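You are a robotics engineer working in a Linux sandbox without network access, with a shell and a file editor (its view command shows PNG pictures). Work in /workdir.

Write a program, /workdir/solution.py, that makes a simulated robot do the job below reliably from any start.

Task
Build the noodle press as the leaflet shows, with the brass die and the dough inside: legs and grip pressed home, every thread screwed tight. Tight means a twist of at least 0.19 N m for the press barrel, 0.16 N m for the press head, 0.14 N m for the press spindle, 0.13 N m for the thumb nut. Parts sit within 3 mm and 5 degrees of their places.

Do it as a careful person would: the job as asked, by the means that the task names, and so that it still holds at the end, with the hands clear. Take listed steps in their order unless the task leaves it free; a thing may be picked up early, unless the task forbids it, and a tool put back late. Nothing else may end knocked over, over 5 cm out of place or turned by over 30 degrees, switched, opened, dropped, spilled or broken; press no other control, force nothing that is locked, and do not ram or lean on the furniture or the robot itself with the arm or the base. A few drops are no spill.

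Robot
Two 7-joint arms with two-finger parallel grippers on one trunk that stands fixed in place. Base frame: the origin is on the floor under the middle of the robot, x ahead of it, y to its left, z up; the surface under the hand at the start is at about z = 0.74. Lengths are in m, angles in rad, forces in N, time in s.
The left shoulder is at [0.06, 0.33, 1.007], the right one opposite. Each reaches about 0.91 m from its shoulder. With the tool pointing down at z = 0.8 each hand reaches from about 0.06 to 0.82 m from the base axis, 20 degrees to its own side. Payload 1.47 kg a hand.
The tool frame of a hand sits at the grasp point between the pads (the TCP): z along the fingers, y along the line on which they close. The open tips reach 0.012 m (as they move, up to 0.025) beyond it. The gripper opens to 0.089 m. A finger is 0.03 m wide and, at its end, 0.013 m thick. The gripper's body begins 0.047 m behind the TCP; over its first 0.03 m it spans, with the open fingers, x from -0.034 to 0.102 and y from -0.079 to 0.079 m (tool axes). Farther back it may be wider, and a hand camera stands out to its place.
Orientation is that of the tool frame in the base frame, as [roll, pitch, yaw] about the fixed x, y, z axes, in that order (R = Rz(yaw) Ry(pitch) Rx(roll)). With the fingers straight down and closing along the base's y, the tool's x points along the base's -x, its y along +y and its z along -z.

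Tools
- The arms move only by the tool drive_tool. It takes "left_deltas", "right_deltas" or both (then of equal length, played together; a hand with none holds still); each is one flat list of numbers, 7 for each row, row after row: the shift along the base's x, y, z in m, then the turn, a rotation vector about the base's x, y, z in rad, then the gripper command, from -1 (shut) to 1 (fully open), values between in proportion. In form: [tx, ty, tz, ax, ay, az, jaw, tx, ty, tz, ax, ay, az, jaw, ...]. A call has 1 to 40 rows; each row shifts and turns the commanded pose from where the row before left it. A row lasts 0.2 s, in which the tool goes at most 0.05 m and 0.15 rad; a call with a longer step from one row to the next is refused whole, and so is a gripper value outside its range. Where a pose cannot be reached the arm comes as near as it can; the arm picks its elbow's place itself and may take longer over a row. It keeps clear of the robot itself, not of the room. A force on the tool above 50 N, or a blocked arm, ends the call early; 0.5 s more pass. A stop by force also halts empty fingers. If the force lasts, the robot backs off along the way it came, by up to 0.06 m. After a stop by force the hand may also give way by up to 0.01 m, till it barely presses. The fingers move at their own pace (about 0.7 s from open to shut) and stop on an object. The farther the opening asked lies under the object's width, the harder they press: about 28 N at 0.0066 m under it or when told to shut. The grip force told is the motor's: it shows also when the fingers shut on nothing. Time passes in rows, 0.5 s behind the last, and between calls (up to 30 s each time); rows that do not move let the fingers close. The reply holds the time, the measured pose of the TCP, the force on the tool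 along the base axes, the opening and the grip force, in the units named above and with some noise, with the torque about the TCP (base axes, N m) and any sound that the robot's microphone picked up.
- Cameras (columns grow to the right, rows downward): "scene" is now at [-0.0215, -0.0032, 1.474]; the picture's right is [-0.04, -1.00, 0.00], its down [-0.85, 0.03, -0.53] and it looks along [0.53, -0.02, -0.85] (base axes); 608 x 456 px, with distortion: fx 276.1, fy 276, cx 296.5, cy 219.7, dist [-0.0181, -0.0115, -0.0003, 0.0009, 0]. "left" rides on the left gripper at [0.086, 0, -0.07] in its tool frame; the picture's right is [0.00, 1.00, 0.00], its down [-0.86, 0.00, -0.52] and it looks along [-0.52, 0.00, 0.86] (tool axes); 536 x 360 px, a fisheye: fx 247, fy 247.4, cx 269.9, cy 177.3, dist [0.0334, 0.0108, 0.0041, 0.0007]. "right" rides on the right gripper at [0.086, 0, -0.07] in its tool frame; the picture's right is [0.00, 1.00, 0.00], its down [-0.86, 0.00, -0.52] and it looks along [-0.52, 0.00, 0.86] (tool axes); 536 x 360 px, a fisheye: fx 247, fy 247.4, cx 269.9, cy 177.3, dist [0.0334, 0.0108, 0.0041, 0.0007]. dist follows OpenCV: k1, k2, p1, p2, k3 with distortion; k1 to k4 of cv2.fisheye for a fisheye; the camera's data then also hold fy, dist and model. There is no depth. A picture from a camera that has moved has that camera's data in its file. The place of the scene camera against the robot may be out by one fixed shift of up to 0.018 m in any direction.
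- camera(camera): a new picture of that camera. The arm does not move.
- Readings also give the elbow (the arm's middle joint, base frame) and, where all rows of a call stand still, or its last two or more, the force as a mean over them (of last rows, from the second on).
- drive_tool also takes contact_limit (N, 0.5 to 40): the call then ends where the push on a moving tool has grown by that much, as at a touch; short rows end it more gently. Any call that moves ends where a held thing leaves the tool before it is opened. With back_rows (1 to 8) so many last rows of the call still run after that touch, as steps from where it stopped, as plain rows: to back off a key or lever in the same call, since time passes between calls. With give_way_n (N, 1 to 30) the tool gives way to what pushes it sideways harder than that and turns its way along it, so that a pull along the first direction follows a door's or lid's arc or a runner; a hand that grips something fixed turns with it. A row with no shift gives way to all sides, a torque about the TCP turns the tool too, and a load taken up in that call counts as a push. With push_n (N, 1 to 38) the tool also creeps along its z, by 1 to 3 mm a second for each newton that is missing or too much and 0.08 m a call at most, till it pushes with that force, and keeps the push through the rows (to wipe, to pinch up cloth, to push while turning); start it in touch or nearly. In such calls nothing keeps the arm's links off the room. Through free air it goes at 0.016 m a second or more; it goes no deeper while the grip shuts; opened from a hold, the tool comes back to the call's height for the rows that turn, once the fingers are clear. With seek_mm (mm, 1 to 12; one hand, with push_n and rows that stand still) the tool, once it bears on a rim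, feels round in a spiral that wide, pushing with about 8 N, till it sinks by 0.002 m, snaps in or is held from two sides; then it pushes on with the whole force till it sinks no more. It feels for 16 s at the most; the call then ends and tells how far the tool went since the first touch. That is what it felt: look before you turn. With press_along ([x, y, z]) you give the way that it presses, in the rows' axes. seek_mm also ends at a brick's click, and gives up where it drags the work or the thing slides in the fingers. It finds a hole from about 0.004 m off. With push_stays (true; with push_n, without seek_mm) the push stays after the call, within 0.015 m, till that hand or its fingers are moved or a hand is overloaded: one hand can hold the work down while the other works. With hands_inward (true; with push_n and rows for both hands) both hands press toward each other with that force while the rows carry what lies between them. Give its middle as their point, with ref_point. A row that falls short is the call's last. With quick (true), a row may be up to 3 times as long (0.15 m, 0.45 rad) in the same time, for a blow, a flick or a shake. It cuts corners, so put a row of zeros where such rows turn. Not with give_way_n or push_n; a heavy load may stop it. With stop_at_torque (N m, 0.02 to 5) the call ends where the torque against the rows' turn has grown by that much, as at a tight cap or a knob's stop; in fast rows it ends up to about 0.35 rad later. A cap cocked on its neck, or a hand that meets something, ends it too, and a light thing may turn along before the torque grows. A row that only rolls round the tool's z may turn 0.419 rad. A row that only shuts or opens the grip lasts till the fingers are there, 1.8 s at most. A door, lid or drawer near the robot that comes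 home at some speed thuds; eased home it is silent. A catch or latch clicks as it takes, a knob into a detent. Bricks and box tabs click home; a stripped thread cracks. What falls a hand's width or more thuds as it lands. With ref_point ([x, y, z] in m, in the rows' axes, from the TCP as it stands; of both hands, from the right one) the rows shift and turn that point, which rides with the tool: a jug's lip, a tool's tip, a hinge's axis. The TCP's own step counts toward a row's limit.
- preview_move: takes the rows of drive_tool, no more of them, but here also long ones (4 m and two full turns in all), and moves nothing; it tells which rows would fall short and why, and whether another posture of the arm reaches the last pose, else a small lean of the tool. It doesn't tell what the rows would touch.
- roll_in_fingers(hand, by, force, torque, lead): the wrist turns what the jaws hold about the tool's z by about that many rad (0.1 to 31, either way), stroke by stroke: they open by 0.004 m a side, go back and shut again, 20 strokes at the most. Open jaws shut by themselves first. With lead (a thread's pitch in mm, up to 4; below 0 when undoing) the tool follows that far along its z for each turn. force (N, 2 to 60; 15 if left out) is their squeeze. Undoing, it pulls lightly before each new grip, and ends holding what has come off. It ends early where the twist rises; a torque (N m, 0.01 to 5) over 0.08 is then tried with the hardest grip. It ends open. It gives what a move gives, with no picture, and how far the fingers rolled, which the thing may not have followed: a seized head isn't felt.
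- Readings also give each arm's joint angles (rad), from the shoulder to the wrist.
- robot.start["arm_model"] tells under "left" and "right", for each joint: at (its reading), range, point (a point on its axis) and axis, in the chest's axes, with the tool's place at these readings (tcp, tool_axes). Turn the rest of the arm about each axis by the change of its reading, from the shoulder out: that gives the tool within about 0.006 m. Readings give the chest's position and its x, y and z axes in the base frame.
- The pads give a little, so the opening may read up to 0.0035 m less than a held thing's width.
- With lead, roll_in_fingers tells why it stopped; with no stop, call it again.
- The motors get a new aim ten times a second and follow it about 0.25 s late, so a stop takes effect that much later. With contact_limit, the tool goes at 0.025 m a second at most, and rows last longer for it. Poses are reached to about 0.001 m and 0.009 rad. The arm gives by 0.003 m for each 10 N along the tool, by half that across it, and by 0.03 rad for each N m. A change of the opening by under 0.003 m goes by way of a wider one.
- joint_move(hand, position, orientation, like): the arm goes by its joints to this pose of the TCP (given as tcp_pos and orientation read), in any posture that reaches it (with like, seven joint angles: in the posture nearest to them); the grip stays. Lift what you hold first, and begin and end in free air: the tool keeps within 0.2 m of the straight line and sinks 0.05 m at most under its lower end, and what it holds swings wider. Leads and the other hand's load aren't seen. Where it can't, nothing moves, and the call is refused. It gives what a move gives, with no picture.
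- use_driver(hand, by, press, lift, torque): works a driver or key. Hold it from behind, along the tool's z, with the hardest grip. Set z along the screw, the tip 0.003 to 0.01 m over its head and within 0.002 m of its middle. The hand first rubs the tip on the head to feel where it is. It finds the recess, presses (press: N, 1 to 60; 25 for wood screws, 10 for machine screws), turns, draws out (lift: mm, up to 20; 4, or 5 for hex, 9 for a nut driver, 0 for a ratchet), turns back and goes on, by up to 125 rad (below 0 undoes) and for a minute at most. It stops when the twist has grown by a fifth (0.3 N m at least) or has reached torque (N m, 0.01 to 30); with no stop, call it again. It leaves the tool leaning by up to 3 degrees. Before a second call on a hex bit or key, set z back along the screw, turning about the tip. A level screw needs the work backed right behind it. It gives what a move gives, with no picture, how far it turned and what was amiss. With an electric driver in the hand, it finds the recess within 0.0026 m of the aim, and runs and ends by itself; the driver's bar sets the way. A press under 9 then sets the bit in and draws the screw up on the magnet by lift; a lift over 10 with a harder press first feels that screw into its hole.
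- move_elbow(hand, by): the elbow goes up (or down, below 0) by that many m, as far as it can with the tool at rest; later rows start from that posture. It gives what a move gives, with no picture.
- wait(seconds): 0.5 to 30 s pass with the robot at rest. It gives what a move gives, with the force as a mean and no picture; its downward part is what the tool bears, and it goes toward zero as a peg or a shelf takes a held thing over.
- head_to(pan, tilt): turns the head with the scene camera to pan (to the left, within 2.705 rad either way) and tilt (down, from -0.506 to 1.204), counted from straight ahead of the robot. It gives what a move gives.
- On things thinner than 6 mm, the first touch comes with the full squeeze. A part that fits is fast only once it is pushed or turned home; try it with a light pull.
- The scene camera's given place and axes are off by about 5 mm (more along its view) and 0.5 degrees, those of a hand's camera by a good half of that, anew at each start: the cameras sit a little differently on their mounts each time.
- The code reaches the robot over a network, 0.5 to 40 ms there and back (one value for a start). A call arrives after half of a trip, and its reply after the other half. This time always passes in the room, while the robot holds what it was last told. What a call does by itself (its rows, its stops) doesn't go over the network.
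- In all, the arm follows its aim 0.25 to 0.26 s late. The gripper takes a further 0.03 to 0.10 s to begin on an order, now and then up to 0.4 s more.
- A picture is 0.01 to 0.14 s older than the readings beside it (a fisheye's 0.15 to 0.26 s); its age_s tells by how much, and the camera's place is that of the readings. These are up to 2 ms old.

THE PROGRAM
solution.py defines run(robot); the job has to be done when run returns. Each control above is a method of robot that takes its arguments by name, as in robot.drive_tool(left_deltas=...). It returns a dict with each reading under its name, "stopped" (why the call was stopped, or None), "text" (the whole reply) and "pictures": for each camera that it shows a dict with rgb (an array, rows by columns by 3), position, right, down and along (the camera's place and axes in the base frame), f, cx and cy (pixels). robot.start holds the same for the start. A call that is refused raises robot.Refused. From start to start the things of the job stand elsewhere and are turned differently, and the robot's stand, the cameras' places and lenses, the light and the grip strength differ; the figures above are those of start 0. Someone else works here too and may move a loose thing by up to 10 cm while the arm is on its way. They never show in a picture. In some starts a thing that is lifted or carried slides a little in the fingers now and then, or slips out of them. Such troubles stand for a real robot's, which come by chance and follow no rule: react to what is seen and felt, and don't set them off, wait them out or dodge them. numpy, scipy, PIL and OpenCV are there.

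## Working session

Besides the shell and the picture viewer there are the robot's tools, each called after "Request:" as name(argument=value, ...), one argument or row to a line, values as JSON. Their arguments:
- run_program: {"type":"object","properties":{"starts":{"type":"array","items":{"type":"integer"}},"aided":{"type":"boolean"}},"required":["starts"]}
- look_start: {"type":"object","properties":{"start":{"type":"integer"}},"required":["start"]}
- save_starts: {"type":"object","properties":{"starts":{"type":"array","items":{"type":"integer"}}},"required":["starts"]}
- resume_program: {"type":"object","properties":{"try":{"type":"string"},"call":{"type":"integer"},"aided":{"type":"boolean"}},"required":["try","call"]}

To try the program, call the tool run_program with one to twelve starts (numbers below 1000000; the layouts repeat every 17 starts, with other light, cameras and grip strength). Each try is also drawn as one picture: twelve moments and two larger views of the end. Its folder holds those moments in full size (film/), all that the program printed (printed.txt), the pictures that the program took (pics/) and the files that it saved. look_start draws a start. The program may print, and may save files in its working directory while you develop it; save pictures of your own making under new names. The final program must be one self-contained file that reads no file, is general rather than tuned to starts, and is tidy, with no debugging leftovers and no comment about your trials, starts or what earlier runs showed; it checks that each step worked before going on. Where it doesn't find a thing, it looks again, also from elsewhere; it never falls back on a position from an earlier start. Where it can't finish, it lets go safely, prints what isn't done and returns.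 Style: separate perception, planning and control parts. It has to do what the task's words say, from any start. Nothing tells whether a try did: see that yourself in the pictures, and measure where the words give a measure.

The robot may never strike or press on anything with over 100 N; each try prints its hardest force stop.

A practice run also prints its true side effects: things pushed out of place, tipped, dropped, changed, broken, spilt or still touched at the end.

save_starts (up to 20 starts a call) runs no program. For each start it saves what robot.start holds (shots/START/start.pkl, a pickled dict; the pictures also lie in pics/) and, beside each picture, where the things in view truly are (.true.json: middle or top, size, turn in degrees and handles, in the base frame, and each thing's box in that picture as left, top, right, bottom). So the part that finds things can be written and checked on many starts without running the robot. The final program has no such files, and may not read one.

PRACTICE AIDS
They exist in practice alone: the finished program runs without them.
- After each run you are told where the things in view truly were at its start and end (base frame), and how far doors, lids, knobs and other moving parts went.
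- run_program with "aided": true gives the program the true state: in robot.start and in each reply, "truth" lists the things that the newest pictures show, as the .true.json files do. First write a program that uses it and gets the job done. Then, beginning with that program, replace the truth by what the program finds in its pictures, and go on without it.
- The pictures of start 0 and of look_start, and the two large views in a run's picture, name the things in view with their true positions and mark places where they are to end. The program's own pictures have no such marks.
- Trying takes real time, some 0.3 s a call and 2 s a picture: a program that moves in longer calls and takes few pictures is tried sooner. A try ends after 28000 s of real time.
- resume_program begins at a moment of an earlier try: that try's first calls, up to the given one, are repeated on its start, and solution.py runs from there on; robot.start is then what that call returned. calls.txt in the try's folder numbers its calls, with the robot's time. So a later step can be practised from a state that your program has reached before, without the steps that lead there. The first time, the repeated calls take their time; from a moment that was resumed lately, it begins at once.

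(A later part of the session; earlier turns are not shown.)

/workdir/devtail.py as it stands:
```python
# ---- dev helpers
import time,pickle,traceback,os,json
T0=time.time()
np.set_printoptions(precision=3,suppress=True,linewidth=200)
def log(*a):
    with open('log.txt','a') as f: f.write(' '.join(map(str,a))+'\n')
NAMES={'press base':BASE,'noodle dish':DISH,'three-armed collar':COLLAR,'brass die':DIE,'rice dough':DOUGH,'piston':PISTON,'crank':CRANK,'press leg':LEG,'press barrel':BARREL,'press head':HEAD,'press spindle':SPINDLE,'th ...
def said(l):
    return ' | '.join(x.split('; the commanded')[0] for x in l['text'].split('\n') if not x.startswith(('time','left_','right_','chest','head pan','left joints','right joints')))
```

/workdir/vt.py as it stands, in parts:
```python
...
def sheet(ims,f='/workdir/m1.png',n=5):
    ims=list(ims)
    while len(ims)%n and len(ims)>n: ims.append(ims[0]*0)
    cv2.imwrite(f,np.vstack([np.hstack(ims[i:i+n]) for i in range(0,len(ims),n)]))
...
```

View /workdir/runs/034_start212/film.png

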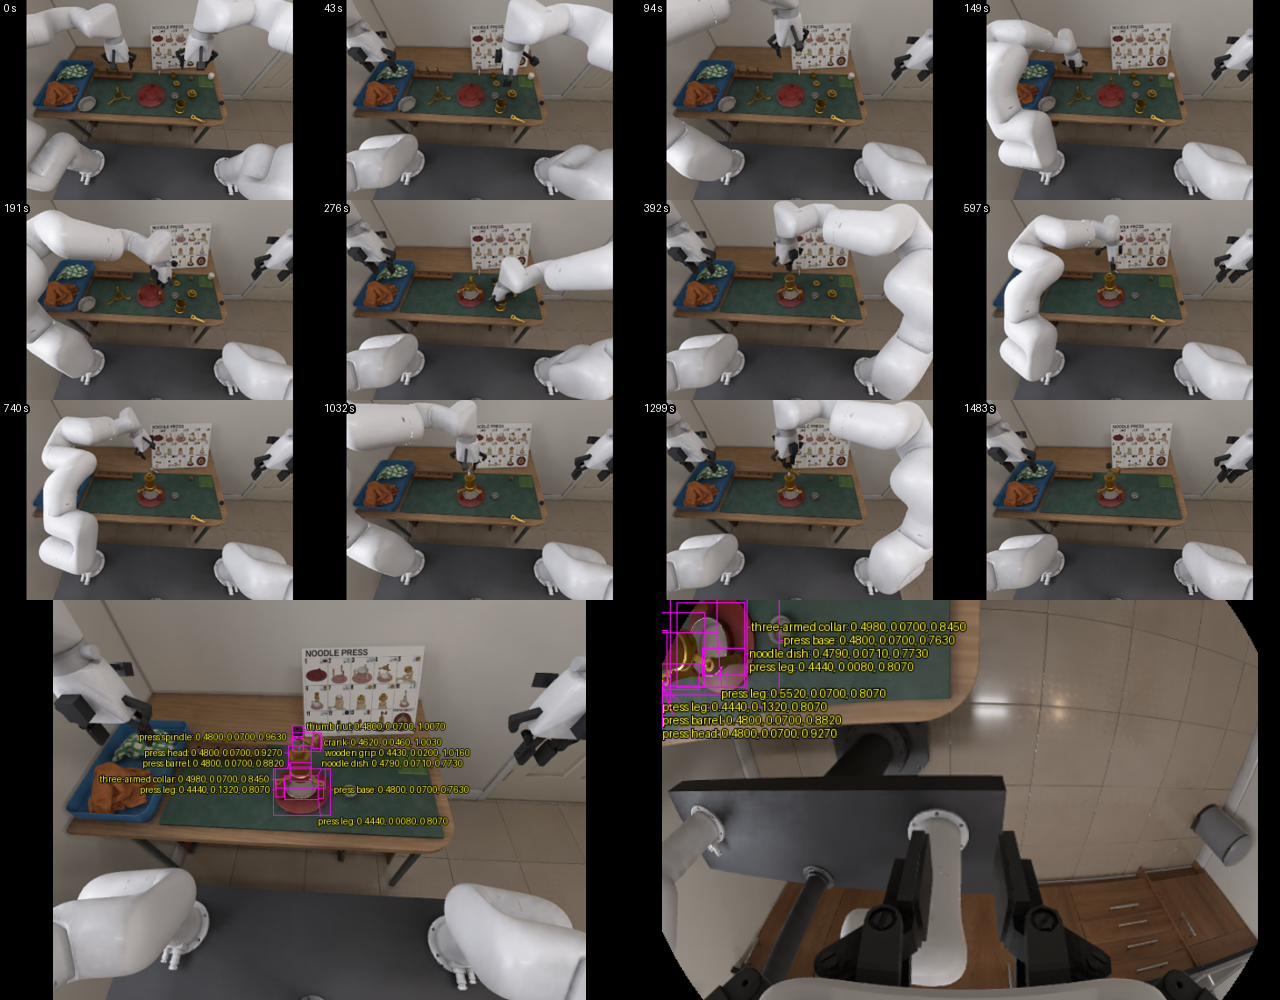

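```bash
cd /workdir && export OMP_NUM_THREADS=1 && cat > h5.py <<'E'
from vt import *
d='runs/034_start212/pics/'
fs=[d+n+'_left.png' for n in ('274','278','283','322','336','356','399','407','414')]
sheet([cv2.imread(f) for f in fs],n=3)
E
python3 h5.py; sed -n '244,253p;293,302p;312,321p;361,372p' runs/034_start212/calls.txt | tr '\n' ';'; cat src/32_search.py | sed -n 1,300p
```

```text
244 596.5 s drive_tool;245 598.5 s joint_move;246 600.0 s drive_tool;247 600.1 s camera;248 601.0 s drive_tool;249 602.6 s drive_tool;250 603.7 s drive_tool;251 606.2 s drive_tool;252 611.2 s joint_move;253 612.1 s drive_tool;293 734.4 s drive_tool;294 739.9 s joint_move;295 741.9 s drive_tool;296 741.9 s camera;297 742.9 s drive_tool;298 744.8 s drive_tool;299 745.9 s drive_tool;300 747.9 s drive_tool;301 749.1 s joint_move;302 750.2 s drive_tool;312 787.4 s drive_tool;313 789.4 s joint_move;314 791.0 s drive_tool;315 791.0 s camera;316 791.9 s drive_tool;317 793.8 s drive_tool;318 795.0 s drive_tool;319 797.5 s drive_tool;320 799.9 s joint_move;321 801.3 s drive_tool;361 911.0 s drive_tool;362 916.5 s joint_move;363 918.4 s drive_tool;364 918.4 s camera;365 919.4 s drive_tool;366 921.5 s drive_tool;367 922.4 s drive_tool;368 923.6 s drive_tool;369 930.4 s drive_tool;370 930.5 s camera;371 931.6 s drive_tool;372 933.4 s drive_tool;NEVER_INVERTED = (DISH, DOUGH, STEEL_DIE)      # for these, upside down is no different or past help


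def orientations(shape, tilts, step=0.35):
    """The orientations at these tilts that look different from one another."""
    spins = np.arange(0, shape.period - 0.01, step * 0.75) if shape.period > 2 else [0.0]
    for tilt in tilts:
        count = max(1, round(2 * math.pi * math.sin(tilt) / step))
        for bearing in np.arange(count) * 2 * math.pi / count:
            for spin in spins:
                yield yaw_turn(bearing) @ turn([0, tilt, 0]) @ yaw_turn(spin)


def nudged(body):
    """Copies of a body to start fits from; one with arms is also turned a little, as like edges lie side by side."""
    angles = (0.0, -0.09, 0.09) if body.shape in (COLLAR, CRANK) else (0.0,)
    return [Body(body.shape, body.pose.turned(turn(angle * body.pose.axis), body.middle)) for angle in angles]


def end_for_end(body):
    """A body's poses with its two ends exchanged: one that keeps its middle in place, and one that keeps its bulk."""
    pivots = body.middle, body.pose.apply([0, 0, np.median(body.shape.surface()[:, 2])])
    return [body.pose.turned(turn(math.pi * body.pose.R[:, 0]), pivot) for pivot in pivots]


def reversed_die(body, views):
    """Whether close views of the die show its plain underside where its holes should be, or the other way round."""
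    disc = level_grid((-0.017, -0.017), (0.0171, 0.0171), MM, 0.0)
    votes = 0.0
    for view in views:
        way = view.camera.p - body.middle
        facing = unit(way) @ body.pose.axis
        end = disc + body.shape.height * (facing > 0) * UP
        shown = body.visible(view, end.reshape(-1, 3)) & (np.linalg.norm(disc, axis=2).ravel() < 0.0145)
        if np.linalg.norm(way) < 0.24 and abs(facing) > 0.5 and shown.sum() > 200:
            tone = view.sample(view.tone, view.project(body.pose.apply(end)))
            ripple = (cv2.GaussianBlur(tone, None, 0.8) - cv2.GaussianBlur(tone, None, 2.0)).reshape(-1, 3)[shown]
            votes += np.sign(facing) * np.clip(np.sqrt(np.sum(ripple ** 2) / len(ripple)) - 0.085, -0.05, 0.05)
    return votes < 0


def best_of(rated):
    """Of pairs (rating, thing), the pair with the highest rating."""
    return max(rated, key=lambda pair: pair[0])


def depth_picture(view, body):
    """How far from the camera the body is at each pixel; infinite beside it."""
    points = body.points()
    pixels = np.round(view.project(points)).astype(int)
    distances = np.linalg.norm(points - view.camera.p, axis=1)
    inside = ((pixels >= 0) & (pixels < view.size)).all(1)
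    depth = np.full(view.size[::-1], np.inf, np.float32)
    if inside.any():
        np.minimum.at(depth, (pixels[inside, 1], pixels[inside, 0]), distances[inside])
        gaps = math.ceil(1.2 * body.shape.spacing * view.focal[0] / distances[inside].min())
        depth = cv2.dilate(cv2.erode(depth, np.ones((2 * gaps + 3,) * 2)), np.ones((2 * gaps + 1,) * 2))
    return depth


def gap_between(body, other):
    if np.linalg.norm(other.middle - body.middle) > 0.25:
        return 1.0
    return cKDTree(other.points()).query(body.points())[0].min() - other.shape.spacing / 2


class Patch:
    """What one view shows round a spot, on a square grid across the line of sight."""

    def __init__(self, view, evidence, depth, shape, spot, reach):
        self.shape, self.spot, self.cell = shape, spot, max(1.25 * shape.spacing, 2 * MM)
        self.distance = np.linalg.norm(spot - view.camera.p)
        self.axes = swing(UP, (spot - view.camera.p) / self.distance)
        self.half = math.ceil(1.1 * np.linalg.norm(shape.surface() - shape.middle, axis=1).max() / self.cell) + 3
        self.reach = math.ceil(reach / self.cell)
        line = np.arange(-self.half - self.reach, self.half + self.reach + 1) * self.cell
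        pixels = view.project(spot + line[:, None, None] * self.axes[:, 0] + line[:, None] * self.axes[:, 1])
        in_front = cv2.remap(depth, pixels.astype(np.float32), None, cv2.INTER_NEAREST) < self.distance - 0.01
        self.evidence = view.sample(evidence, pixels, cv2.BORDER_CONSTANT) * ~in_front
        self.shown = float(np.mean(self.evidence != 0))

    def template(self, R):
        """Positive over the part's silhouette and negative in a band round it."""
        local = (self.shape.coloured() - self.shape.middle) @ (R.T @ self.axes)
        cells = np.round(local[:, :2] / (self.cell * (1 + local[:, 2:] / self.distance))).astype(int) + self.half
        inside = np.zeros((2 * self.half + 1,) * 2, np.uint8)
        inside[tuple(np.clip(cells, 0, 2 * self.half).T)] = 1
        inside = cv2.morphologyEx(inside, cv2.MORPH_CLOSE, np.ones((3, 3)))
        band = cv2.dilate(inside, np.ones((5, 5))) - inside
        return (inside / inside.sum() - band / max(1, band.sum())).astype(np.float32)

    def contrast(self, R, middles):
        """How well the part's colour fills its silhouette and stops at it, with its middle at these places."""
        scores = cv2.matchTemplate(self.evidence, self.template(R), cv2.TM_CCORR)
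        local = (middles - self.spot).astype(np.float32) @ self.axes.astype(np.float32)
        cells = local[..., 1::-1] / (self.cell * (1 + local[..., 2:] / self.distance)) + self.reach
        return View.sample(scores, cells, cv2.BORDER_CONSTANT)


class Search:
    """Looks for parts in some views, in what the bodies known so far leave unexplained."""

    CELL = 0.005
    LEVELS = np.arange(0.008, 0.11, 0.01)

    def __init__(self, views, board, clutter, known, near=None):
        self.views, self.board, self.clutter, self.near, self.known = views, board, clutter, near, []
        self.depths = [np.full(view.size[::-1], np.inf, np.float32) for view in views]
        self.taken = [{} for _ in views]
        self._evidence, self._votes = {}, {}
        for body in known:
            self.explain(body)

    def ground(self):
        """A grid on the table round the board, or round the place that the search is near."""
        low, high = np.array([-0.235, -0.5]), np.array([0.33, 0.5])
        if self.near is not None:
            centre = np.clip(self.board.pose.local(self.near)[:2], low, high)
            low, high = np.maximum(low, centre - 0.16), np.minimum(high, centre + 0.16)
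        return self.board.pose.apply(level_grid(low, high, self.CELL, 0.0))

    def free(self):
        return cKDTree(self.clutter[:, :2]).query(self.ground[..., :2])[0] > 0.008

    def sight_lines(self):
        """For each view, the pixels and the distances of the levels over the grid."""
        points = (self.ground + self.LEVELS[:, None, None, None] * UP).reshape(-1, *self.ground.shape[1:])
        return [(view.project(points).astype(np.float32),
                 np.linalg.norm(points - view.camera.p, axis=-1).astype(np.float32)) for view in self.views]

    def explain(self, body):
        self.known.append(body)
        for view, depth, taken in zip(self.views, self.depths, self.taken):
            own = depth_picture(view, body)
            np.minimum(depth, own, out=depth)
            for colour in lookalikes(body.shape.colour):
                taken[colour] = np.isfinite(own) | taken.get(colour, False)
        self._evidence, self._votes = {}, {}

    def evidence(self, colour):
        """For each view, from -0.5 to 0.5 how each pixel speaks for the colour; 0 where it tells nothing."""
        if colour not in self._evidence:
            self._evidence[colour] = [
                ((view.chance(colour) - 0.5) * view.open_pixels * np.logical_not(taken.get(colour, False)))
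                .astype(np.float32) for view, taken in zip(self.views, self.taken)]
        return self._evidence[colour]

    def spots(self, shape, count):
        """Places over which most views agree on the part's colour, in a blob of about its size."""
        if shape.colour not in self._votes:
            total = weight = 0.0
            for evidence, depth, (pixels, distance) in zip(self.evidence(shape.colour), self.depths, self.sight_lines):
                said = View.sample(evidence, pixels, cv2.BORDER_CONSTANT)
                counts = (said != 0) & (cv2.remap(depth, pixels, None, cv2.INTER_NEAREST) > distance - 0.01)
                counts = counts * (0.3 / np.maximum(distance, 0.2)) ** 2
                total, weight = total + counts * (said + 0.5), weight + counts
            self._votes[shape.colour] = (total / (weight + 0.3)).reshape(len(self.LEVELS), *self.free.shape) ** 2
        plan = self._votes[shape.colour][self.LEVELS < shape.height + 0.035].max(0) * self.free
        blur = 0.22 * (shape.high - shape.low)[:2].min() / self.CELL + 0.4
        blobs = ndimage.gaussian_filter(plan, blur) - 0.7 * ndimage.gaussian_filter(plan, 2 * blur)
        peaks = np.argwhere((blobs == ndimage.maximum_filter(blobs, 5)) & (blobs > 0.03))
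        return [self.ground[i, j] for i, j in sorted(peaks, key=lambda peak: -blobs[tuple(peak)])[:count]]

    def patches(self, shape, spot, reach):
        layers = dict(zip(self.views, zip(self.evidence(shape.colour), self.depths)))
        return [Patch(view, *layers[view], shape, spot, reach) for view in nearest_views(self.views, spot)]

    def floors(self, places, margin):
        """The lowest and the highest floor within the margin of these places."""
        low, high = np.full((2, len(places)), TABLE)
        for body in [self.board] + self.known:
            local = body.pose.local(places)
            if body.shape is BASE:
                beyond, levels = np.hypot(local[:, 0], local[:, 1]) - BASE.high[0], (BASE_PLATE, BASE_PLATE)
            elif body.shape in (BOARD, RACK):
                beyond = (np.abs(local[:, :2]) - body.shape.high[:2]).max(1)
                levels = (RACK_HOLES if body.shape is RACK else BOARD.height, body.shape.height)
            else:
                continue
            low[beyond < -margin], high[beyond < margin] = body.pose.p[2] + np.array(levels)
        return np.array([low, high])

    def guess(self, shape, spot, span, turns, steps=()):
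        """Score and body of the pose near a spot, resting on one of the floors, whose silhouettes fit best.

        The best of the given orientations is then varied by those steps.
        """
        patches = self.patches(shape, spot, span + 0.015)
        if not patches:
            return 0.0, None
        places = spot * [1, 1, 0] + level_grid((-span, -span), (span, span), patches[0].cell, 0.0).reshape(-1, 3)
        places = places + self.floors(places, 0.025 if steps else 0.004)[..., None] * UP

        def best_place(R):
            middles = places - ((shape.surface() - shape.middle) @ R[2]).min() * UP
            scores = sum(patch.contrast(R, middles) for patch in patches) / (len(patches) + 0.1)
            index = np.unravel_index(scores.argmax(), scores.shape)
            return scores[index], Pose(middles[index] - R @ shape.middle, R)

        score, pose = best_of(map(best_place, turns))
        for step in steps if score > 0.15 else ():
            axes = [[math.cos(a), math.sin(a), 0] for a in THIRDS] + [UP] * (shape.period > 2)
            tries = [best_place(turn(sign * step * np.array(axis)) @ pose.R) for axis in axes for sign in (-1, 1)]
            score, pose = best_of(tries + [(score, pose)])
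        return score, Body(shape, pose)

    def rate(self, body):
        """How well colour and edges together bear a body out, 0 to 1."""
        patches = self.patches(body.shape, body.middle, body.shape.spacing)
        contrast = sum(patch.contrast(body.pose.R, body.middle[None, None])[0, 0] for patch in patches)
        return (contrast / (sum(patch.shown for patch in patches) + 0.1) + body.support) / 2

    def sharpen(self, body, tie):
        """Fits a body to the edges; gives its rating and itself. In close views the edges may lie farther off."""
        body.covers = [other for other in self.known if np.linalg.norm(other.middle - body.middle) < 0.16]
        views, start = nearest_views(self.views, body.middle), body.pose
        refine([([body], views, tie)], (2.5, 2, 1.5, 1.5, 1, 0.8), coarse=2)
        if self.near is not None and body.support < 0.55:
            other = best_fit(body, [start], views, tie, (6, 5, 4, 3, 3, 2, 1.5, 1, 0.8), coarse=2)
            body = other if other.support > body.support + 0.03 else body
        return self.rate(body), body

    def right_way_round(self, *pair):
        """Of a body and its reverse, the one that accounts for more edges; in doubt, the more upright one."""
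        upper, lower = sorted(pair, key=lambda body: body.pose.tilt)
        views = nearest_views(self.views, upper.middle)
        if upper.shape is DIE:
            return lower if reversed_die(upper, views) else upper
        a, b = (best_fit(body, [body.pose], views, PROPPED, (2, 1.5, 1, 0.8)) for body in (upper, lower))
        gain = (b.support - 0.35) * b.shown / (a.shown + 1) - (a.support - 0.35)
        return lower if gain > 0.08 * upper.pose.axis[2] else upper

    def propped(self, body):
        """Whether the board's edge or another thing could hold the body at a slant."""
        points = body.points()
        beyond = (np.abs(self.board.pose.local(points)[:, :2]) - BOARD.high[:2]).max(1)
        return beyond.min() < 0 < beyond.max() or any(gap_between(body, other) < 0.004 for other in self.known)

    def settle(self, body):
        """The body upright, unless the pictures clearly show it otherwise."""
        shape, invertible = body.shape, body.shape not in NEVER_INVERTED
        span = 0.006 + 0.15 * (shape.high - shape.low).max()
        upper, lower = sorted((body.pose, end_for_end(body)[0]), key=lambda pose: pose.tilt)
        level, slanted = [], []
        for pose, way in [(upper, UP)] + [(lower, -UP)] * invertible:
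            R = swing(pose.axis, way) @ pose.R
            guessed = self.guess(shape, body.middle, span, [R])[1] or Body(shape, Pose(pose.p, R))
            level.append(best_of(self.sharpen(start, STANDING) for start in nudged(guessed)))
        if body.pose.tilt > 1.2 or self.propped(body):
            _, varied = self.guess(shape, body.middle, span, [body.pose.R], (0.25, 0.15, 0.1))
            for pose in [body.pose, (varied or body).pose] + end_for_end(body) * invertible:
                rating, option = self.sharpen(Body(shape, pose), FREE)
                slanted.append((rating - (0.025 if abs(option.pose.axis[2]) < math.cos(0.1) else 0.12), option))
        best = best_of(level + slanted)
        if not invertible:
            return best[1]
        if best in level:
            return self.right_way_round(*[option for _, option in level])
        reverse = best_of(self.sharpen(Body(shape, pose), FREE) for pose in end_for_end(best[1]))
        return self.right_way_round(best[1], reverse[1])

    def clashes(self, body):
        points = body.points()
        return any(other.shape is not RACK and np.linalg.norm(other.middle - body.middle) < 0.15 and
                   cKDTree(other.points()).query(points, distance_upper_bound=0.003)[0].clip(0, 1).mean() < 0.7
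                   for other in self.known)

    def candidates(self, shape, tilts, count):
        tilts = [tilt for tilt in tilts if tilt < 1.6 or shape not in NEVER_INVERTED]
        span = 0.008 + 0.2 * (shape.high - shape.low)[:2].max() + 0.35 * shape.height * np.sin(tilts).max()
        height = 0.01 + shape.middle[2] * np.abs(np.cos(tilts)).mean()
        turns, steps = list(orientations(shape, tilts)), (0.2, 0.12) if max(tilts) > 0 else ()
        guesses = [self.guess(shape, spot + height * UP, span, turns, steps) for spot in self.spots(shape, count)]
        guesses.sort(key=lambda pair: -pair[0])
        return [self.sharpen(body, FREE if steps else STANDING)
                for score, body in guesses[:2 + LOOSE_PARTS.count(shape)] if score > 0.15]

    def find(self, shapes, steepest=math.pi):
        """Bodies, tilted by so much at most, for as many of these shapes as can be told; the surest come first."""
        missing, found = list(shapes), []
        least = 0.45 if self.near is None else 0.4
        for tilts, needed in (((0.0,), 0.6), ((0.0, 0.35), 0.58), (np.arange(0, steepest + 0.1, math.pi / 8), least)):
            candidates = [pair for shape in dict.fromkeys(missing)
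                          for pair in self.candidates(shape, tilts, 3 + sum(
                              other.colour in lookalikes(shape.colour) for other in missing))]
            for _, body in sorted(candidates, key=lambda pair: -pair[0]):
                if body.shape in missing and body.support > 0.2 and not self.clashes(body) and self.rate(body) > needed:
                    body = self.settle(body)
                    body.sure = body.pose.tilt < 0.02 and self.rate(body) > 0.54
                    missing.remove(body.shape)
                    found.append(body)
                    self.explain(body)
        return found
```

View /workdir/m1.png

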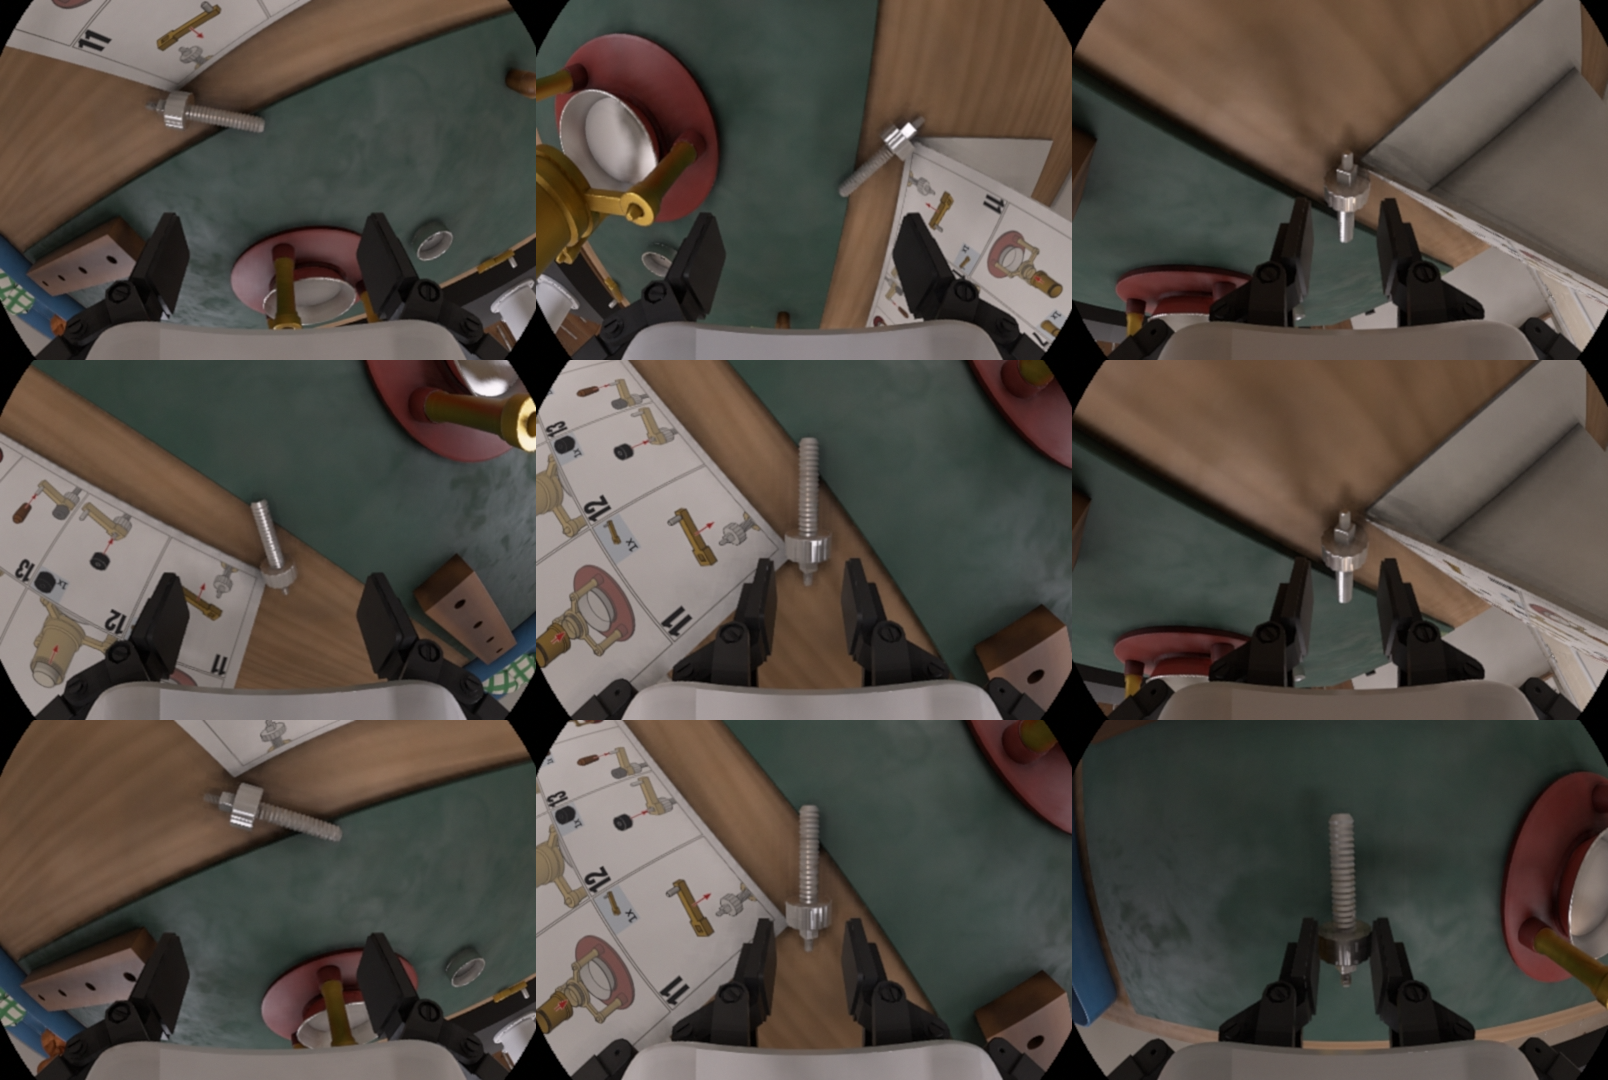

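```bash
cd /workdir && for f in runs/02[5-9]*/printed.txt runs/03*/printed.txt; do n=$(grep -c "slipped" $f); if [ $n -gt 0 ] || ! grep -q "is built" $f; then echo "$f slips=$n $(grep -o 'the [a-z ]* slipped' $f | sed 's/the //;s/ slipped//' | tr '\n' ',') | $(grep -E 'is built|Stopped' $f | cut -c1-70)"; fi; done; cat xi.py; cat xw.py; cat mk.sh; cat mock.py | head -150
```

```text
runs/025_start18/printed.txt slips=1 crank, | The noodle press is built.
runs/025_start21/printed.txt slips=1 thumb nut, | The noodle press is built.
runs/025_start30/printed.txt slips=1 head, | The noodle press is built.
runs/026_start22/printed.txt slips=0  | 
runs/026_start25/printed.txt slips=0  | 
runs/026_start29/printed.txt slips=0  | 
runs/026_start34/printed.txt slips=1 piston, | The noodle press is built.
runs/026_start36/printed.txt slips=0  | 
runs/027_start39/printed.txt slips=3 barrel,head,spindle, | The noodle press is built.
runs/027_start42/printed.txt slips=1 piston, | The noodle press is built.
runs/028_start52/printed.txt slips=4 dish,dough,piston,spindle, | The noodle press is built.
runs/028_start54/printed.txt slips=7 leg,leg,dish,barrel,dough,thumb nut,thumb nut, | The noodle press is built.
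runs/028_start55/printed.txt slips=4 head,spindle,thumb nut,grip, | The noodle press is built.
runs/028_start57/printed.txt slips=6 leg,barrel,piston,piston,spindle,thumb nut, | The noodle press is built.
runs/028_start58/printed.txt slips=4 dish,brass die,dough,thumb nut, | The noodle press is built.
runs/028_start60/printed.txt slips=4 leg,leg,dish,brass die, | 
runs/028_start61/printed.txt slips=6 collar,collar,dough,head,spindle,crank, | 
runs/028_start65/printed.txt slips=4 leg,leg,dish,collar, | 
runs/029_start121/printed.txt slips=0  | Stopped: generator raised StopIteration. Not in place: leg, leg, leg, 
runs/029_start122/printed.txt slips=0  | Stopped: generator raised StopIteration. Not in place: leg, leg, leg, 
runs/029_start127/printed.txt slips=0  | Stopped: generator raised StopIteration. Not in place: leg, leg, leg, 
runs/030_start66/printed.txt slips=5 dish,head,head,spindle,crank, | Stopped: the crank is not to be seen. Not in place: crank, thumb nut, 
runs/030_start67/printed.txt slips=2 leg,collar, | Stopped: the collar could not be fitted. Not in place: collar, brass d
runs/030_start70/printed.txt slips=5 collar,brass die,dough,spindle,thumb nut, | The noodle press is built.
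runs/030_start73/printed.txt slips=1 collar, | Stopped: the collar could not be fitted. Not in place: collar, brass d
runs/030_start76/printed.txt slips=2 barrel,head, | Stopped: the head could not be fitted. Not in place: head, spindle, cr
runs/030_start80/printed.txt slips=4 leg,piston,head,grip, | The noodle press is built.
runs/031_start67/printed.txt slips=5 leg,collar,dough,piston,thumb nut, | The noodle press is built.
runs/031_start73/printed.txt slips=4 collar,brass die,head,spindle, | The noodle press is built.
runs/031_start76/printed.txt slips=6 barrel,head,spindle,thumb nut,grip,grip, | The noodle press is built.
runs/031_start81/printed.txt slips=3 leg,leg,brass die, | Stopped: the piston could not be fitted. Not in place: piston, head, s
runs/031_start82/printed.txt slips=4 dough,piston,crank,grip, | The noodle press is built.
runs/031_start83/printed.txt slips=4 leg,dish,dough,piston, | The noodle press is built.
runs/031_start85/printed.txt slips=4 leg,barrel,dough,thumb nut, | The noodle press is built.
runs/031_start86/printed.txt slips=2 leg,dough, | Stopped: the head could not be fitted. Not in place: head, spindle, cr
runs/032_start81/printed.txt slips=0  | Stopped: the brass die is not to be seen. Not in place: brass die, bar
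runs/033_start208/printed.txt slips=0  | Stopped: the board with its rack is not to be seen. Not in place: leg,
runs/033_start209/printed.txt slips=1 dough, | The noodle press is built.
runs/034_start212/printed.txt slips=1 spindle, | The noodle press is built.
runs/034_start214/printed.txt slips=1 spindle, | The noodle press is built.
runs/034_start215/printed.txt slips=1 brass die, | The noodle press is built.
runs/034_start216/printed.txt slips=1 barrel, | The noodle press is built.
runs/034_start217/printed.txt slips=1 barrel, | Stopped: the barrel is not to be seen. Not in place: barrel, dough, pi
runs/034_start218/printed.txt slips=2 leg,head, | The noodle press is built.
runs/034_start219/printed.txt slips=1 collar, | The noodle press is built.
# ---- fault injection (development only)
S['limit']=2600
def plan_faults():
    n=int(os.getcwd().split('start')[-1]); rng=np.random.default_rng(n)
    S['rng']=rng; S['drops']=set(int(i) for i in rng.choice(14,4,replace=False)); S['fake']=int(rng.integers(0,14)) if n%3==0 else -1; S['tr']=-10
    log('faults',[STEPS[i].shape.name for i in sorted(S['drops'])],S['fake'])
def before_step(b,step):
    if 'rng' not in S: plan_faults()
    S['step']=STEPS.index(step)
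wrapm(Builder,'carry_out',None,before_step)
def after_take(r,b,move,step):
    if S['step']==S['fake']:
        S['fake']=-1; p=b.world.press[0].pose; a=S['rng'].uniform(0,6.28)
        b.world.move_press(Pose(p.p+0.04*np.array([math.cos(a),math.sin(a),0]),yaw_turn(p.yaw+0.3))); log(now(),'!! FAKE press shift')
wrapm(Builder,'take',after_take)
_drive=Arm.drive
def drive(self,steps,**o):
    if self.load and not o and len(steps)>10 and S.get('step') in S.get('drops',()) and any(f.name=='move' for f in traceback.extract_stack()):
        S['drops'].discard(S['step']); k=int(S['rng'].integers(2,max(3,len(steps)-5)))
        while k>30: _drive(self,steps[:20]); steps=steps[20:]; k-=20
        jaw=2*min(WIDEST,self.grasp.width+0.02)/WIDEST-1
        rows=[float(x) for i,s in enumerate(steps[:k+4]) for x in (*s,-1 if i<k else jaw)]
        name,self.load=self.load.shape.name,None
        self.act('drive_tool',**{self.hand+'_deltas':rows}); self.asked=0.0; _drive(self,still(1)); log(now(),'!! INJECTED drop',name,k,len(steps),self.pose.p)
        raise Slip(name,self.load_pose.p)
    return _drive(self,steps,**o)
Arm.drive=drive
# ---- logging wrapper
REC=[]; TRUTH={}; S=dict(b=None,n=0)
def now(): return '%4.0f'%S['b'].link.readings['time']
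def note_truth(r):
    for t in r.get('truth') or ():
        k=t['name']
        if k=='press leg':
            old=[u for u in TRUTH.get(k,[]) if np.linalg.norm(np.array(u['centre'])-t['centre'])>0.02]; TRUTH[k]=(old+[t])[-5:]
        else: TRUTH[k]=[t]
def vs(body,pose=None):
    pose=pose or body.pose; sh=body.shape
    ts=[t for k,l in TRUTH.items() if NAMES.get(k) is sh for t in l]
    if not ts: return ''
    def err(t):
        yaw=math.radians(t['yaw'])+math.pi/2*(sh in (BASE,COLLAR))
        if sh is COLLAR: return pose.p-(np.array(t['centre'])-yaw_turn(yaw)@((sh.low+sh.high)/2))
        return pose.apply((sh.low+sh.high)/2)-t['centre']
    t=min(ts,key=lambda t:np.linalg.norm(err(t))); s=f"err{(err(t)*1e3).round(1)} tilt {math.degrees(pose.tilt):.0f}/{t['tilt']}"
    if sh.period: s+=f" dyaw {math.degrees(wrap(pose.yaw-math.radians(t['yaw'])-math.pi/2*(sh in (BASE,COLLAR)),sh.period)):.1f}"
    return s
def snap(b): return (b.shape.name,b.pose.p.copy(),b.pose.R.copy(),b.sure)
def wsnap():
    w=S['b'].world
    return w and dict(board=snap(w.board),rack=snap(w.rack),press=[snap(b) for b in w.press],loose=[snap(b) for b in w.loose])
def dump():
    w=S['b'].world
    pickle.dump(dict(rec=REC,clutter=w and w.clutter,mounts={a.hand:(a.mount.fix.p,a.mount.fix.R,a.mount.green) for a in S['b'].arms}),open('rec.pkl','wb'))
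def wrapm(cls,name,after=None,before=None):
    f=getattr(cls,name)
    def g(*a,**k):
        if before: before(*a,**k)
        r=f(*a,**k)
        if after: after(r,*a,**k)
        return r
    setattr(cls,name,g)
def after_call(r,link,control,**k):
    S['n']+=1; note_truth(r)
    if r.get('time',0)>S.get('limit',1700): raise SystemExit('dev time limit')
    if control=='camera': S['pic']=r['pictures'][k['camera']]; return
    h=k.get('hand') or ('left' if 'left_deltas' in k else 'right'); o={x:y for x,y in k.items() if x not in('left_deltas','right_deltas','hand','position','orientation','like')}
    txt=' | '.join(x for x in said(r).split(' | ') if x.strip())
    if o or txt: log('     ',now(),'#%d'%S['n'],control[:5],h[0],o,'p',np.array(r[h+'_tcp_pos']).round(4).tolist(),'F',r[h+'_contact_force'],'w',r[h+'_opening'],txt.replace('the force on the tool changed by as much as was asked','touch')[:230])
wrapm(Link,'call',after_call)
def after_look(v,arm):
    v.n=len(REC); p=dict(S['pic']); p['rgb']=cv2.imencode('.png',p['rgb'])[1]
    REC.append(dict(hand=arm.hand,pic=p,p=v.tool.p,R=v.tool.R,opening=v.opening,truth=[t for l in TRUTH.values() for t in l],world=wsnap(),load=arm.load and (arm.load.shape.name,arm.load_pose.p,arm.load_pose.R),time=S['b'].link.readings['time'],where=[f.name for f in traceback.extract_stack()[-7:-2]]))
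wrapm(Arm,'look',after_look)
N=lambda views:'v'+','.join(str(v.n) for v in views) if len(views)<5 else f'v{views[0].n}..{views[-1].n}'
def after_find(r,s,shapes,**k):
    log('  ',now(),'FIND',N(s.views),[x.name for x in shapes] if len(shapes)<5 else len(shapes),'->',len(r))
    for b in r:
        if len(r)<5 or not b.sure: log('       ',b.shape.name,'s%.2f'%b.support,b.middle,'sure' if b.sure else '',vs(b))
wrapm(Search,'find',after_find)
wrapm(World,'confirm',lambda r,w,b,v:(len(v)<5 or not r) and log('  ',now(),'confirm',N(v),b.shape.name,r,'s%.2f'%b.support,vs(b)))
wrapm(World,'locate_press',lambda r,w,v,h=():log('  ',now(),'press',N(v),r,'s%.2f'%w.press[0].support,vs(w.press[0])))
wrapm(World,'measure_fitted',lambda r,w,b,st,v:log('  ',now(),'fitted',N(v),b.shape.name,'s%.2f shown %.0f'%(r.support,r.shown),'dz%.1f'%((r.middle-b.middle)[2]*1e3),'tilt%.0f'%math.degrees(r.pose.tilt),vs(r)))
wrapm(World,'measure_turn',lambda r,w,b,v,o:log('  ',now(),'turn',N(v),b.shape.name,vs(b)))
def dpose(a,b): return '%s %s'%(((a.p-b.p)*1e3).round(1),np.degrees(rotvec(a.R@b.R.T)).round(1))
_mg=measure_grip; _bf=best_fit
def best_fit(*a,**k):
    r=_bf(*a,**k); S.setdefault('fits',[]).append(r); return r
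def measure_grip(body,grip,view,keen):
    S['fits']=[]; g=_mg(body,grip,view,keen); f=max(S['fits'],key=lambda f:f.support)
    log('  ',now(),'held',N([view]),'s%.2f'%f.support,dpose(view.tool.inverse()@f.pose,grip),'nom',vs(Body(body.shape,view.tool@grip)),*(('SLID',vs(Body(body.shape,view.tool@g))) if g is not grip else ()))
    return g
wrapm(World,'calibrate',lambda r,w,v,*a:log('  ',now(),'cal',*[f"{(a.mount.fix.p*1e3).round(1)}" for a in S['b'].arms],vs(w.press[0])))
def before_approach(b,m):
    g=m.grasp; log(now(),'#%d'%S['n'],'==',m.body.shape.name,m.arm.hand,'final' if m.final else 'RELAY','c%.1f'%m.cost,'lean%.0f'%math.degrees(g.lean),'depth%.0f aside%.0f'%(g.kind[3]*1e3,g.kind[4]*1e3),m.body.middle,'->',m.target.p,'real %.0f'%(time.time()-T0))
wrapm(Builder,'approach',None,before_approach)
wrapm(Builder,'close_on',lambda r,b,m:log('  ',now(),'closed w%.1f'%(m.arm.opening*1e3),'grip',((m.arm.grip.p-m.grasp.tool.inverse().p)*1e3).round(1)))
wrapm(Builder,'carry_out',lambda *a:dump())
_print=print
def print(*a):
    log(now(),'!!',*a); _print(*a); S['tr']=S.get('tr',0)+1
    if S['tr']>4: raise SystemExit('dev trouble limit')
def run(robot):
    S['b']=b=Builder(robot); note_truth(robot.start)
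    try: b.build()
    except BaseException: log(traceback.format_exc()); _print('CRASH')
    finally: dump(); log('END',now(),'real %.0f'%(time.time()-T0))
wrapm(World,'measure_dish',lambda r,w,v:log('  ',now(),'DISH',N(v),'s%.2f'%r.support,((r.middle-w.fitted(DISH).middle)*1e3).round(1),vs(r)))
wrapm(Planner,'push_on',lambda r,p,d,away:log('  ',now(),'PUSH',r[0].hand,away,r[1][2].p-r[1][1].p,r[1][1].axis))
_sc=Builder.stand_clear
_co=Builder.carry_out
def _carry(b,step):
    try: _co(b,step)
    except Exception: log(traceback.format_exc()); raise
Builder.carry_out=_carry
#!/bin/bash
# mk.sh experiment.py : sources + dev helpers + experiment
cd /workdir; cat src/*.py devtail.py "$@" > solution.py; python3 -m py_compile solution.py && date
"""kinematic dry run of planner + control, no vision"""
import glob,pickle,sys,time,traceback,io
exec(compile(''.join(open(f).read() for f in sorted(glob.glob('/workdir/src/*.py'))),'/tmp/all.py','exec'))
open('/tmp/all.py','w').write(''.join(open(f).read() for f in sorted(glob.glob('/workdir/src/*.py'))))
np.set_printoptions(precision=3,suppress=True,linewidth=160)
import truths
NAMES={'press base':BASE,'noodle dish':DISH,'three-armed collar':COLLAR,'brass die':DIE,'rice dough':DOUGH,'piston':PISTON,'crank':CRANK,'press leg':LEG,'press barrel':BARREL,'press head':HEAD,'press spindle':SPINDLE,'thumb nut':NUT,'wooden grip':GRIP,'steel die':STEEL_DIE}
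SH={s.name:s for s in LOOSE_PARTS}
def make_world(L):
    w=World.__new__(World)
    import os
    if os.path.exists(f'worlds/{L}.pkl'):
        d=pickle.load(open(f'worlds/{L}.pkl','rb'))
        w.board=Body(BOARD,Pose(*d['board'])); w.rack=Body(RACK,Pose(*d['rack'])); w.clutter=d['clutter']
        B=[Body(SH[n],Pose(p,R)) for n,p,R,_ in d['bodies']]
    else:
        T=truths.truth(L); B=[]
        legs=sorted([t['centre'] for t in T if t['name']=='press leg'],key=lambda c:c[1])
        m=np.array(legs[1]); yaw=math.atan2(legs[2][1]-legs[0][1],legs[2][0]-legs[0][0])-math.pi/2; R=yaw_turn(yaw)
        w.board=Body(BOARD,Pose((m+R@[-0.12,-0.31,0])*[1,1,0]+[0,0,0.74],R)); w.rack=Body(RACK,Pose((m+R@[0,-0.035,0])*[1,1,0]+[0,0,0.75],R))
        d=pickle.load(open('worlds/0.pkl','rb')); w.clutter=w.board.pose.apply(Pose(*d['board']).local(d['clutter']))
        for t in T:
            if t['name'] not in NAMES: continue
            sh=NAMES[t['name']]; yaw=math.radians(t['yaw']); c=np.array(t['centre'])
            if sh in (BASE,COLLAR): yaw+=math.pi/2
            R=yaw_turn(yaw)
            if t['tilt']>3:
                l=w.board.pose.local(c); e=np.abs(l[:2])-BOARD.high[:2]; k=e.argmax(); o=w.board.pose.R[:,k]*np.sign(l[k])
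                R=turn(np.cross(UP,o)*math.radians(t['tilt']))@R
            B.append(Body(sh,Pose(c-R@((sh.low+sh.high)/2),R)))
    for b in B:
        b.sure=True
    w.press=[b for b in B if b.shape is BASE]; w.loose=[b for b in B if b.shape is not BASE]
    return w
class Mock:
    class Refused(Exception): pass
    def __init__(s,L):
        s.start=pickle.load(open(f'shots/{L}/start.pkl','rb')); s.r={k:v for k,v in s.start.items() if k.startswith(('left_','right_','time'))}
        s.K={h:Kinematics(s.start,h) for h in HANDS}; s.b=None; s.bad=0
    def pose(s,h): return Pose(s.r[h+'_tcp_pos'],Rotation.from_euler('xyz',s.r[h+'_orientation']).as_matrix())
    def set(s,h,P,q):
        s.r[h+'_tcp_pos']=P.p; s.r[h+'_orientation']=Rotation.from_matrix(P.R).as_euler('xyz')
        if q is not None: s.r[h+'_joint angles']=q
    def reply(s,stopped=None,text=''): return dict(s.r,stopped=stopped,text=text)
    def drive_tool(s,left_deltas=None,right_deltas=None,**o):
        h='left' if left_deltas else 'right'; rows=np.array(left_deltas or right_deltas).reshape(-1,7); assert len(rows)<=40
        P=s.pose(h); q=s.r[h+'_joint angles']; arm=s.b.arms[HANDS.index(h)]
        for r in rows:
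            assert np.linalg.norm(r[:3])<=0.05 and np.linalg.norm(r[3:6])<=0.15,r
            P=Pose(P.p+r[:3],turn(r[3:6])@P.R); n=s.K[h].solve(P,q)
            if n is None: s.bad+=1
            else: q=n
        if o.get('contact_limit')==5 and not arm.load: P=P.raised(0.006)
        s.set(h,P,q); w=(rows[-1,6]+1)/2*0.089
        if w<0.001 and s.width: w=s.width
        s.r[h+'_opening']=w; s.r['time']+=0.2*len(rows)+0.5
        return s.reply(text='heard: snap\n' if arm.load and arm.load.shape in (LEG,GRIP) and 'give_way_n' in o else '')
    def joint_move(s,hand,position,orientation,like):
        s.r['time']+=1+np.abs(np.array(like)-s.r[hand+'_joint angles']).max()
        s.set(hand,Pose(position,Rotation.from_euler('xyz',orientation).as_matrix()),np.array(like)); return s.reply()
    def roll_in_fingers(s,hand,**k):
        s.r[hand+'_opening']=s.width+0.008; return s.reply('twist','fingers rolled: 5.0\n')
Arm.look=lambda s:None
World.confirm=lambda s,b,v:True
World.locate_press=lambda s,v,h=():True
_so=World.seat_of; World.seat_of=lambda s,step,v=(),h=():_so(s,step)
World.measure_turn=lambda *a:None
def mf(s,b,step,v):
    x=Body(b.shape,b.pose); x.support=1; return x
World.measure_fitted=mf
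def measure_grip(b,g,v,k): return g
def job(L):
    out=io.StringIO(); r=Mock(L); b=Builder(r); r.b=b; t0=time.time()
    P=lambda *a:print(*a,file=out)
    b.survey(); b.world=make_world(L); b.planner=Planner(b.world,b.arms)
    P('LAYOUT',L,'missing',[s.name for s in b.world.missing()],'survey t',round(r.r['time']))
    for s in b.world.missing():
        if s is not STEEL_DIE: P('  !! skip');return out.getvalue()
    for a in b.arms: b.look_round(b.world.press[0].pose.p,a)
    lg=b.let_go; b.let_go=lambda a:(setattr(r,'width',0),lg(a))[1]
    ap=b.approach
    b.doubt=lambda body:setattr(body,'sure',True)
    def approach(m):
        r.width=m.grasp.width
        line.append(f"{m.arm.hand[0]}{'' if m.final else '*'} c{m.cost:.1f}"+(f" l{math.degrees(m.grasp.lean):.0f}" if m.grasp.lean else '')+(f" d{m.grasp.kind[3]*1e3:.0f}" if m.grasp.kind[3] else '')+(' aside' if m.grasp.kind[4] else '')+(' lying' if m.target.tilt>0.1 else ''))
        return ap(m)
    b.approach=approach; L_=[]
    for step in STEPS:
        line=[]; t=time.time(); bad=r.bad
        try: b.fit(step)
        except Exception as e:
            P('  !!',step.shape.name,line,repr(e),'' if isinstance(e,Trouble) else traceback.format_exc())
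            for a in b.arms: a.load=None
            c=b.world.loose_parts(step.shape)
            if c: b.world.loose.remove(c[0])
            b.world.press.append(Body(step.shape,b.world.seat_of(step)))
        L_.append(f"{step.shape.name}[{','.join(line)}]"+(f'{time.time()-t:.0f}s' if time.time()-t>6 else '')+(f' BAD{r.bad-bad}' if r.bad>bad else ''))
    b.stand_clear()
    P('  ',' '.join(L_)); P('   robot s',round(r.r['time']),'cpu',round(time.time()-t0))
if __name__=='__main__':
    from multiprocessing import Pool
    cv2.setNumThreads(1)
    with Pool(2) as p:
        for o in p.imap(job,[int(a) for a in sys.argv[1:]] or range(17)): print(o,end='',flush=True)
```

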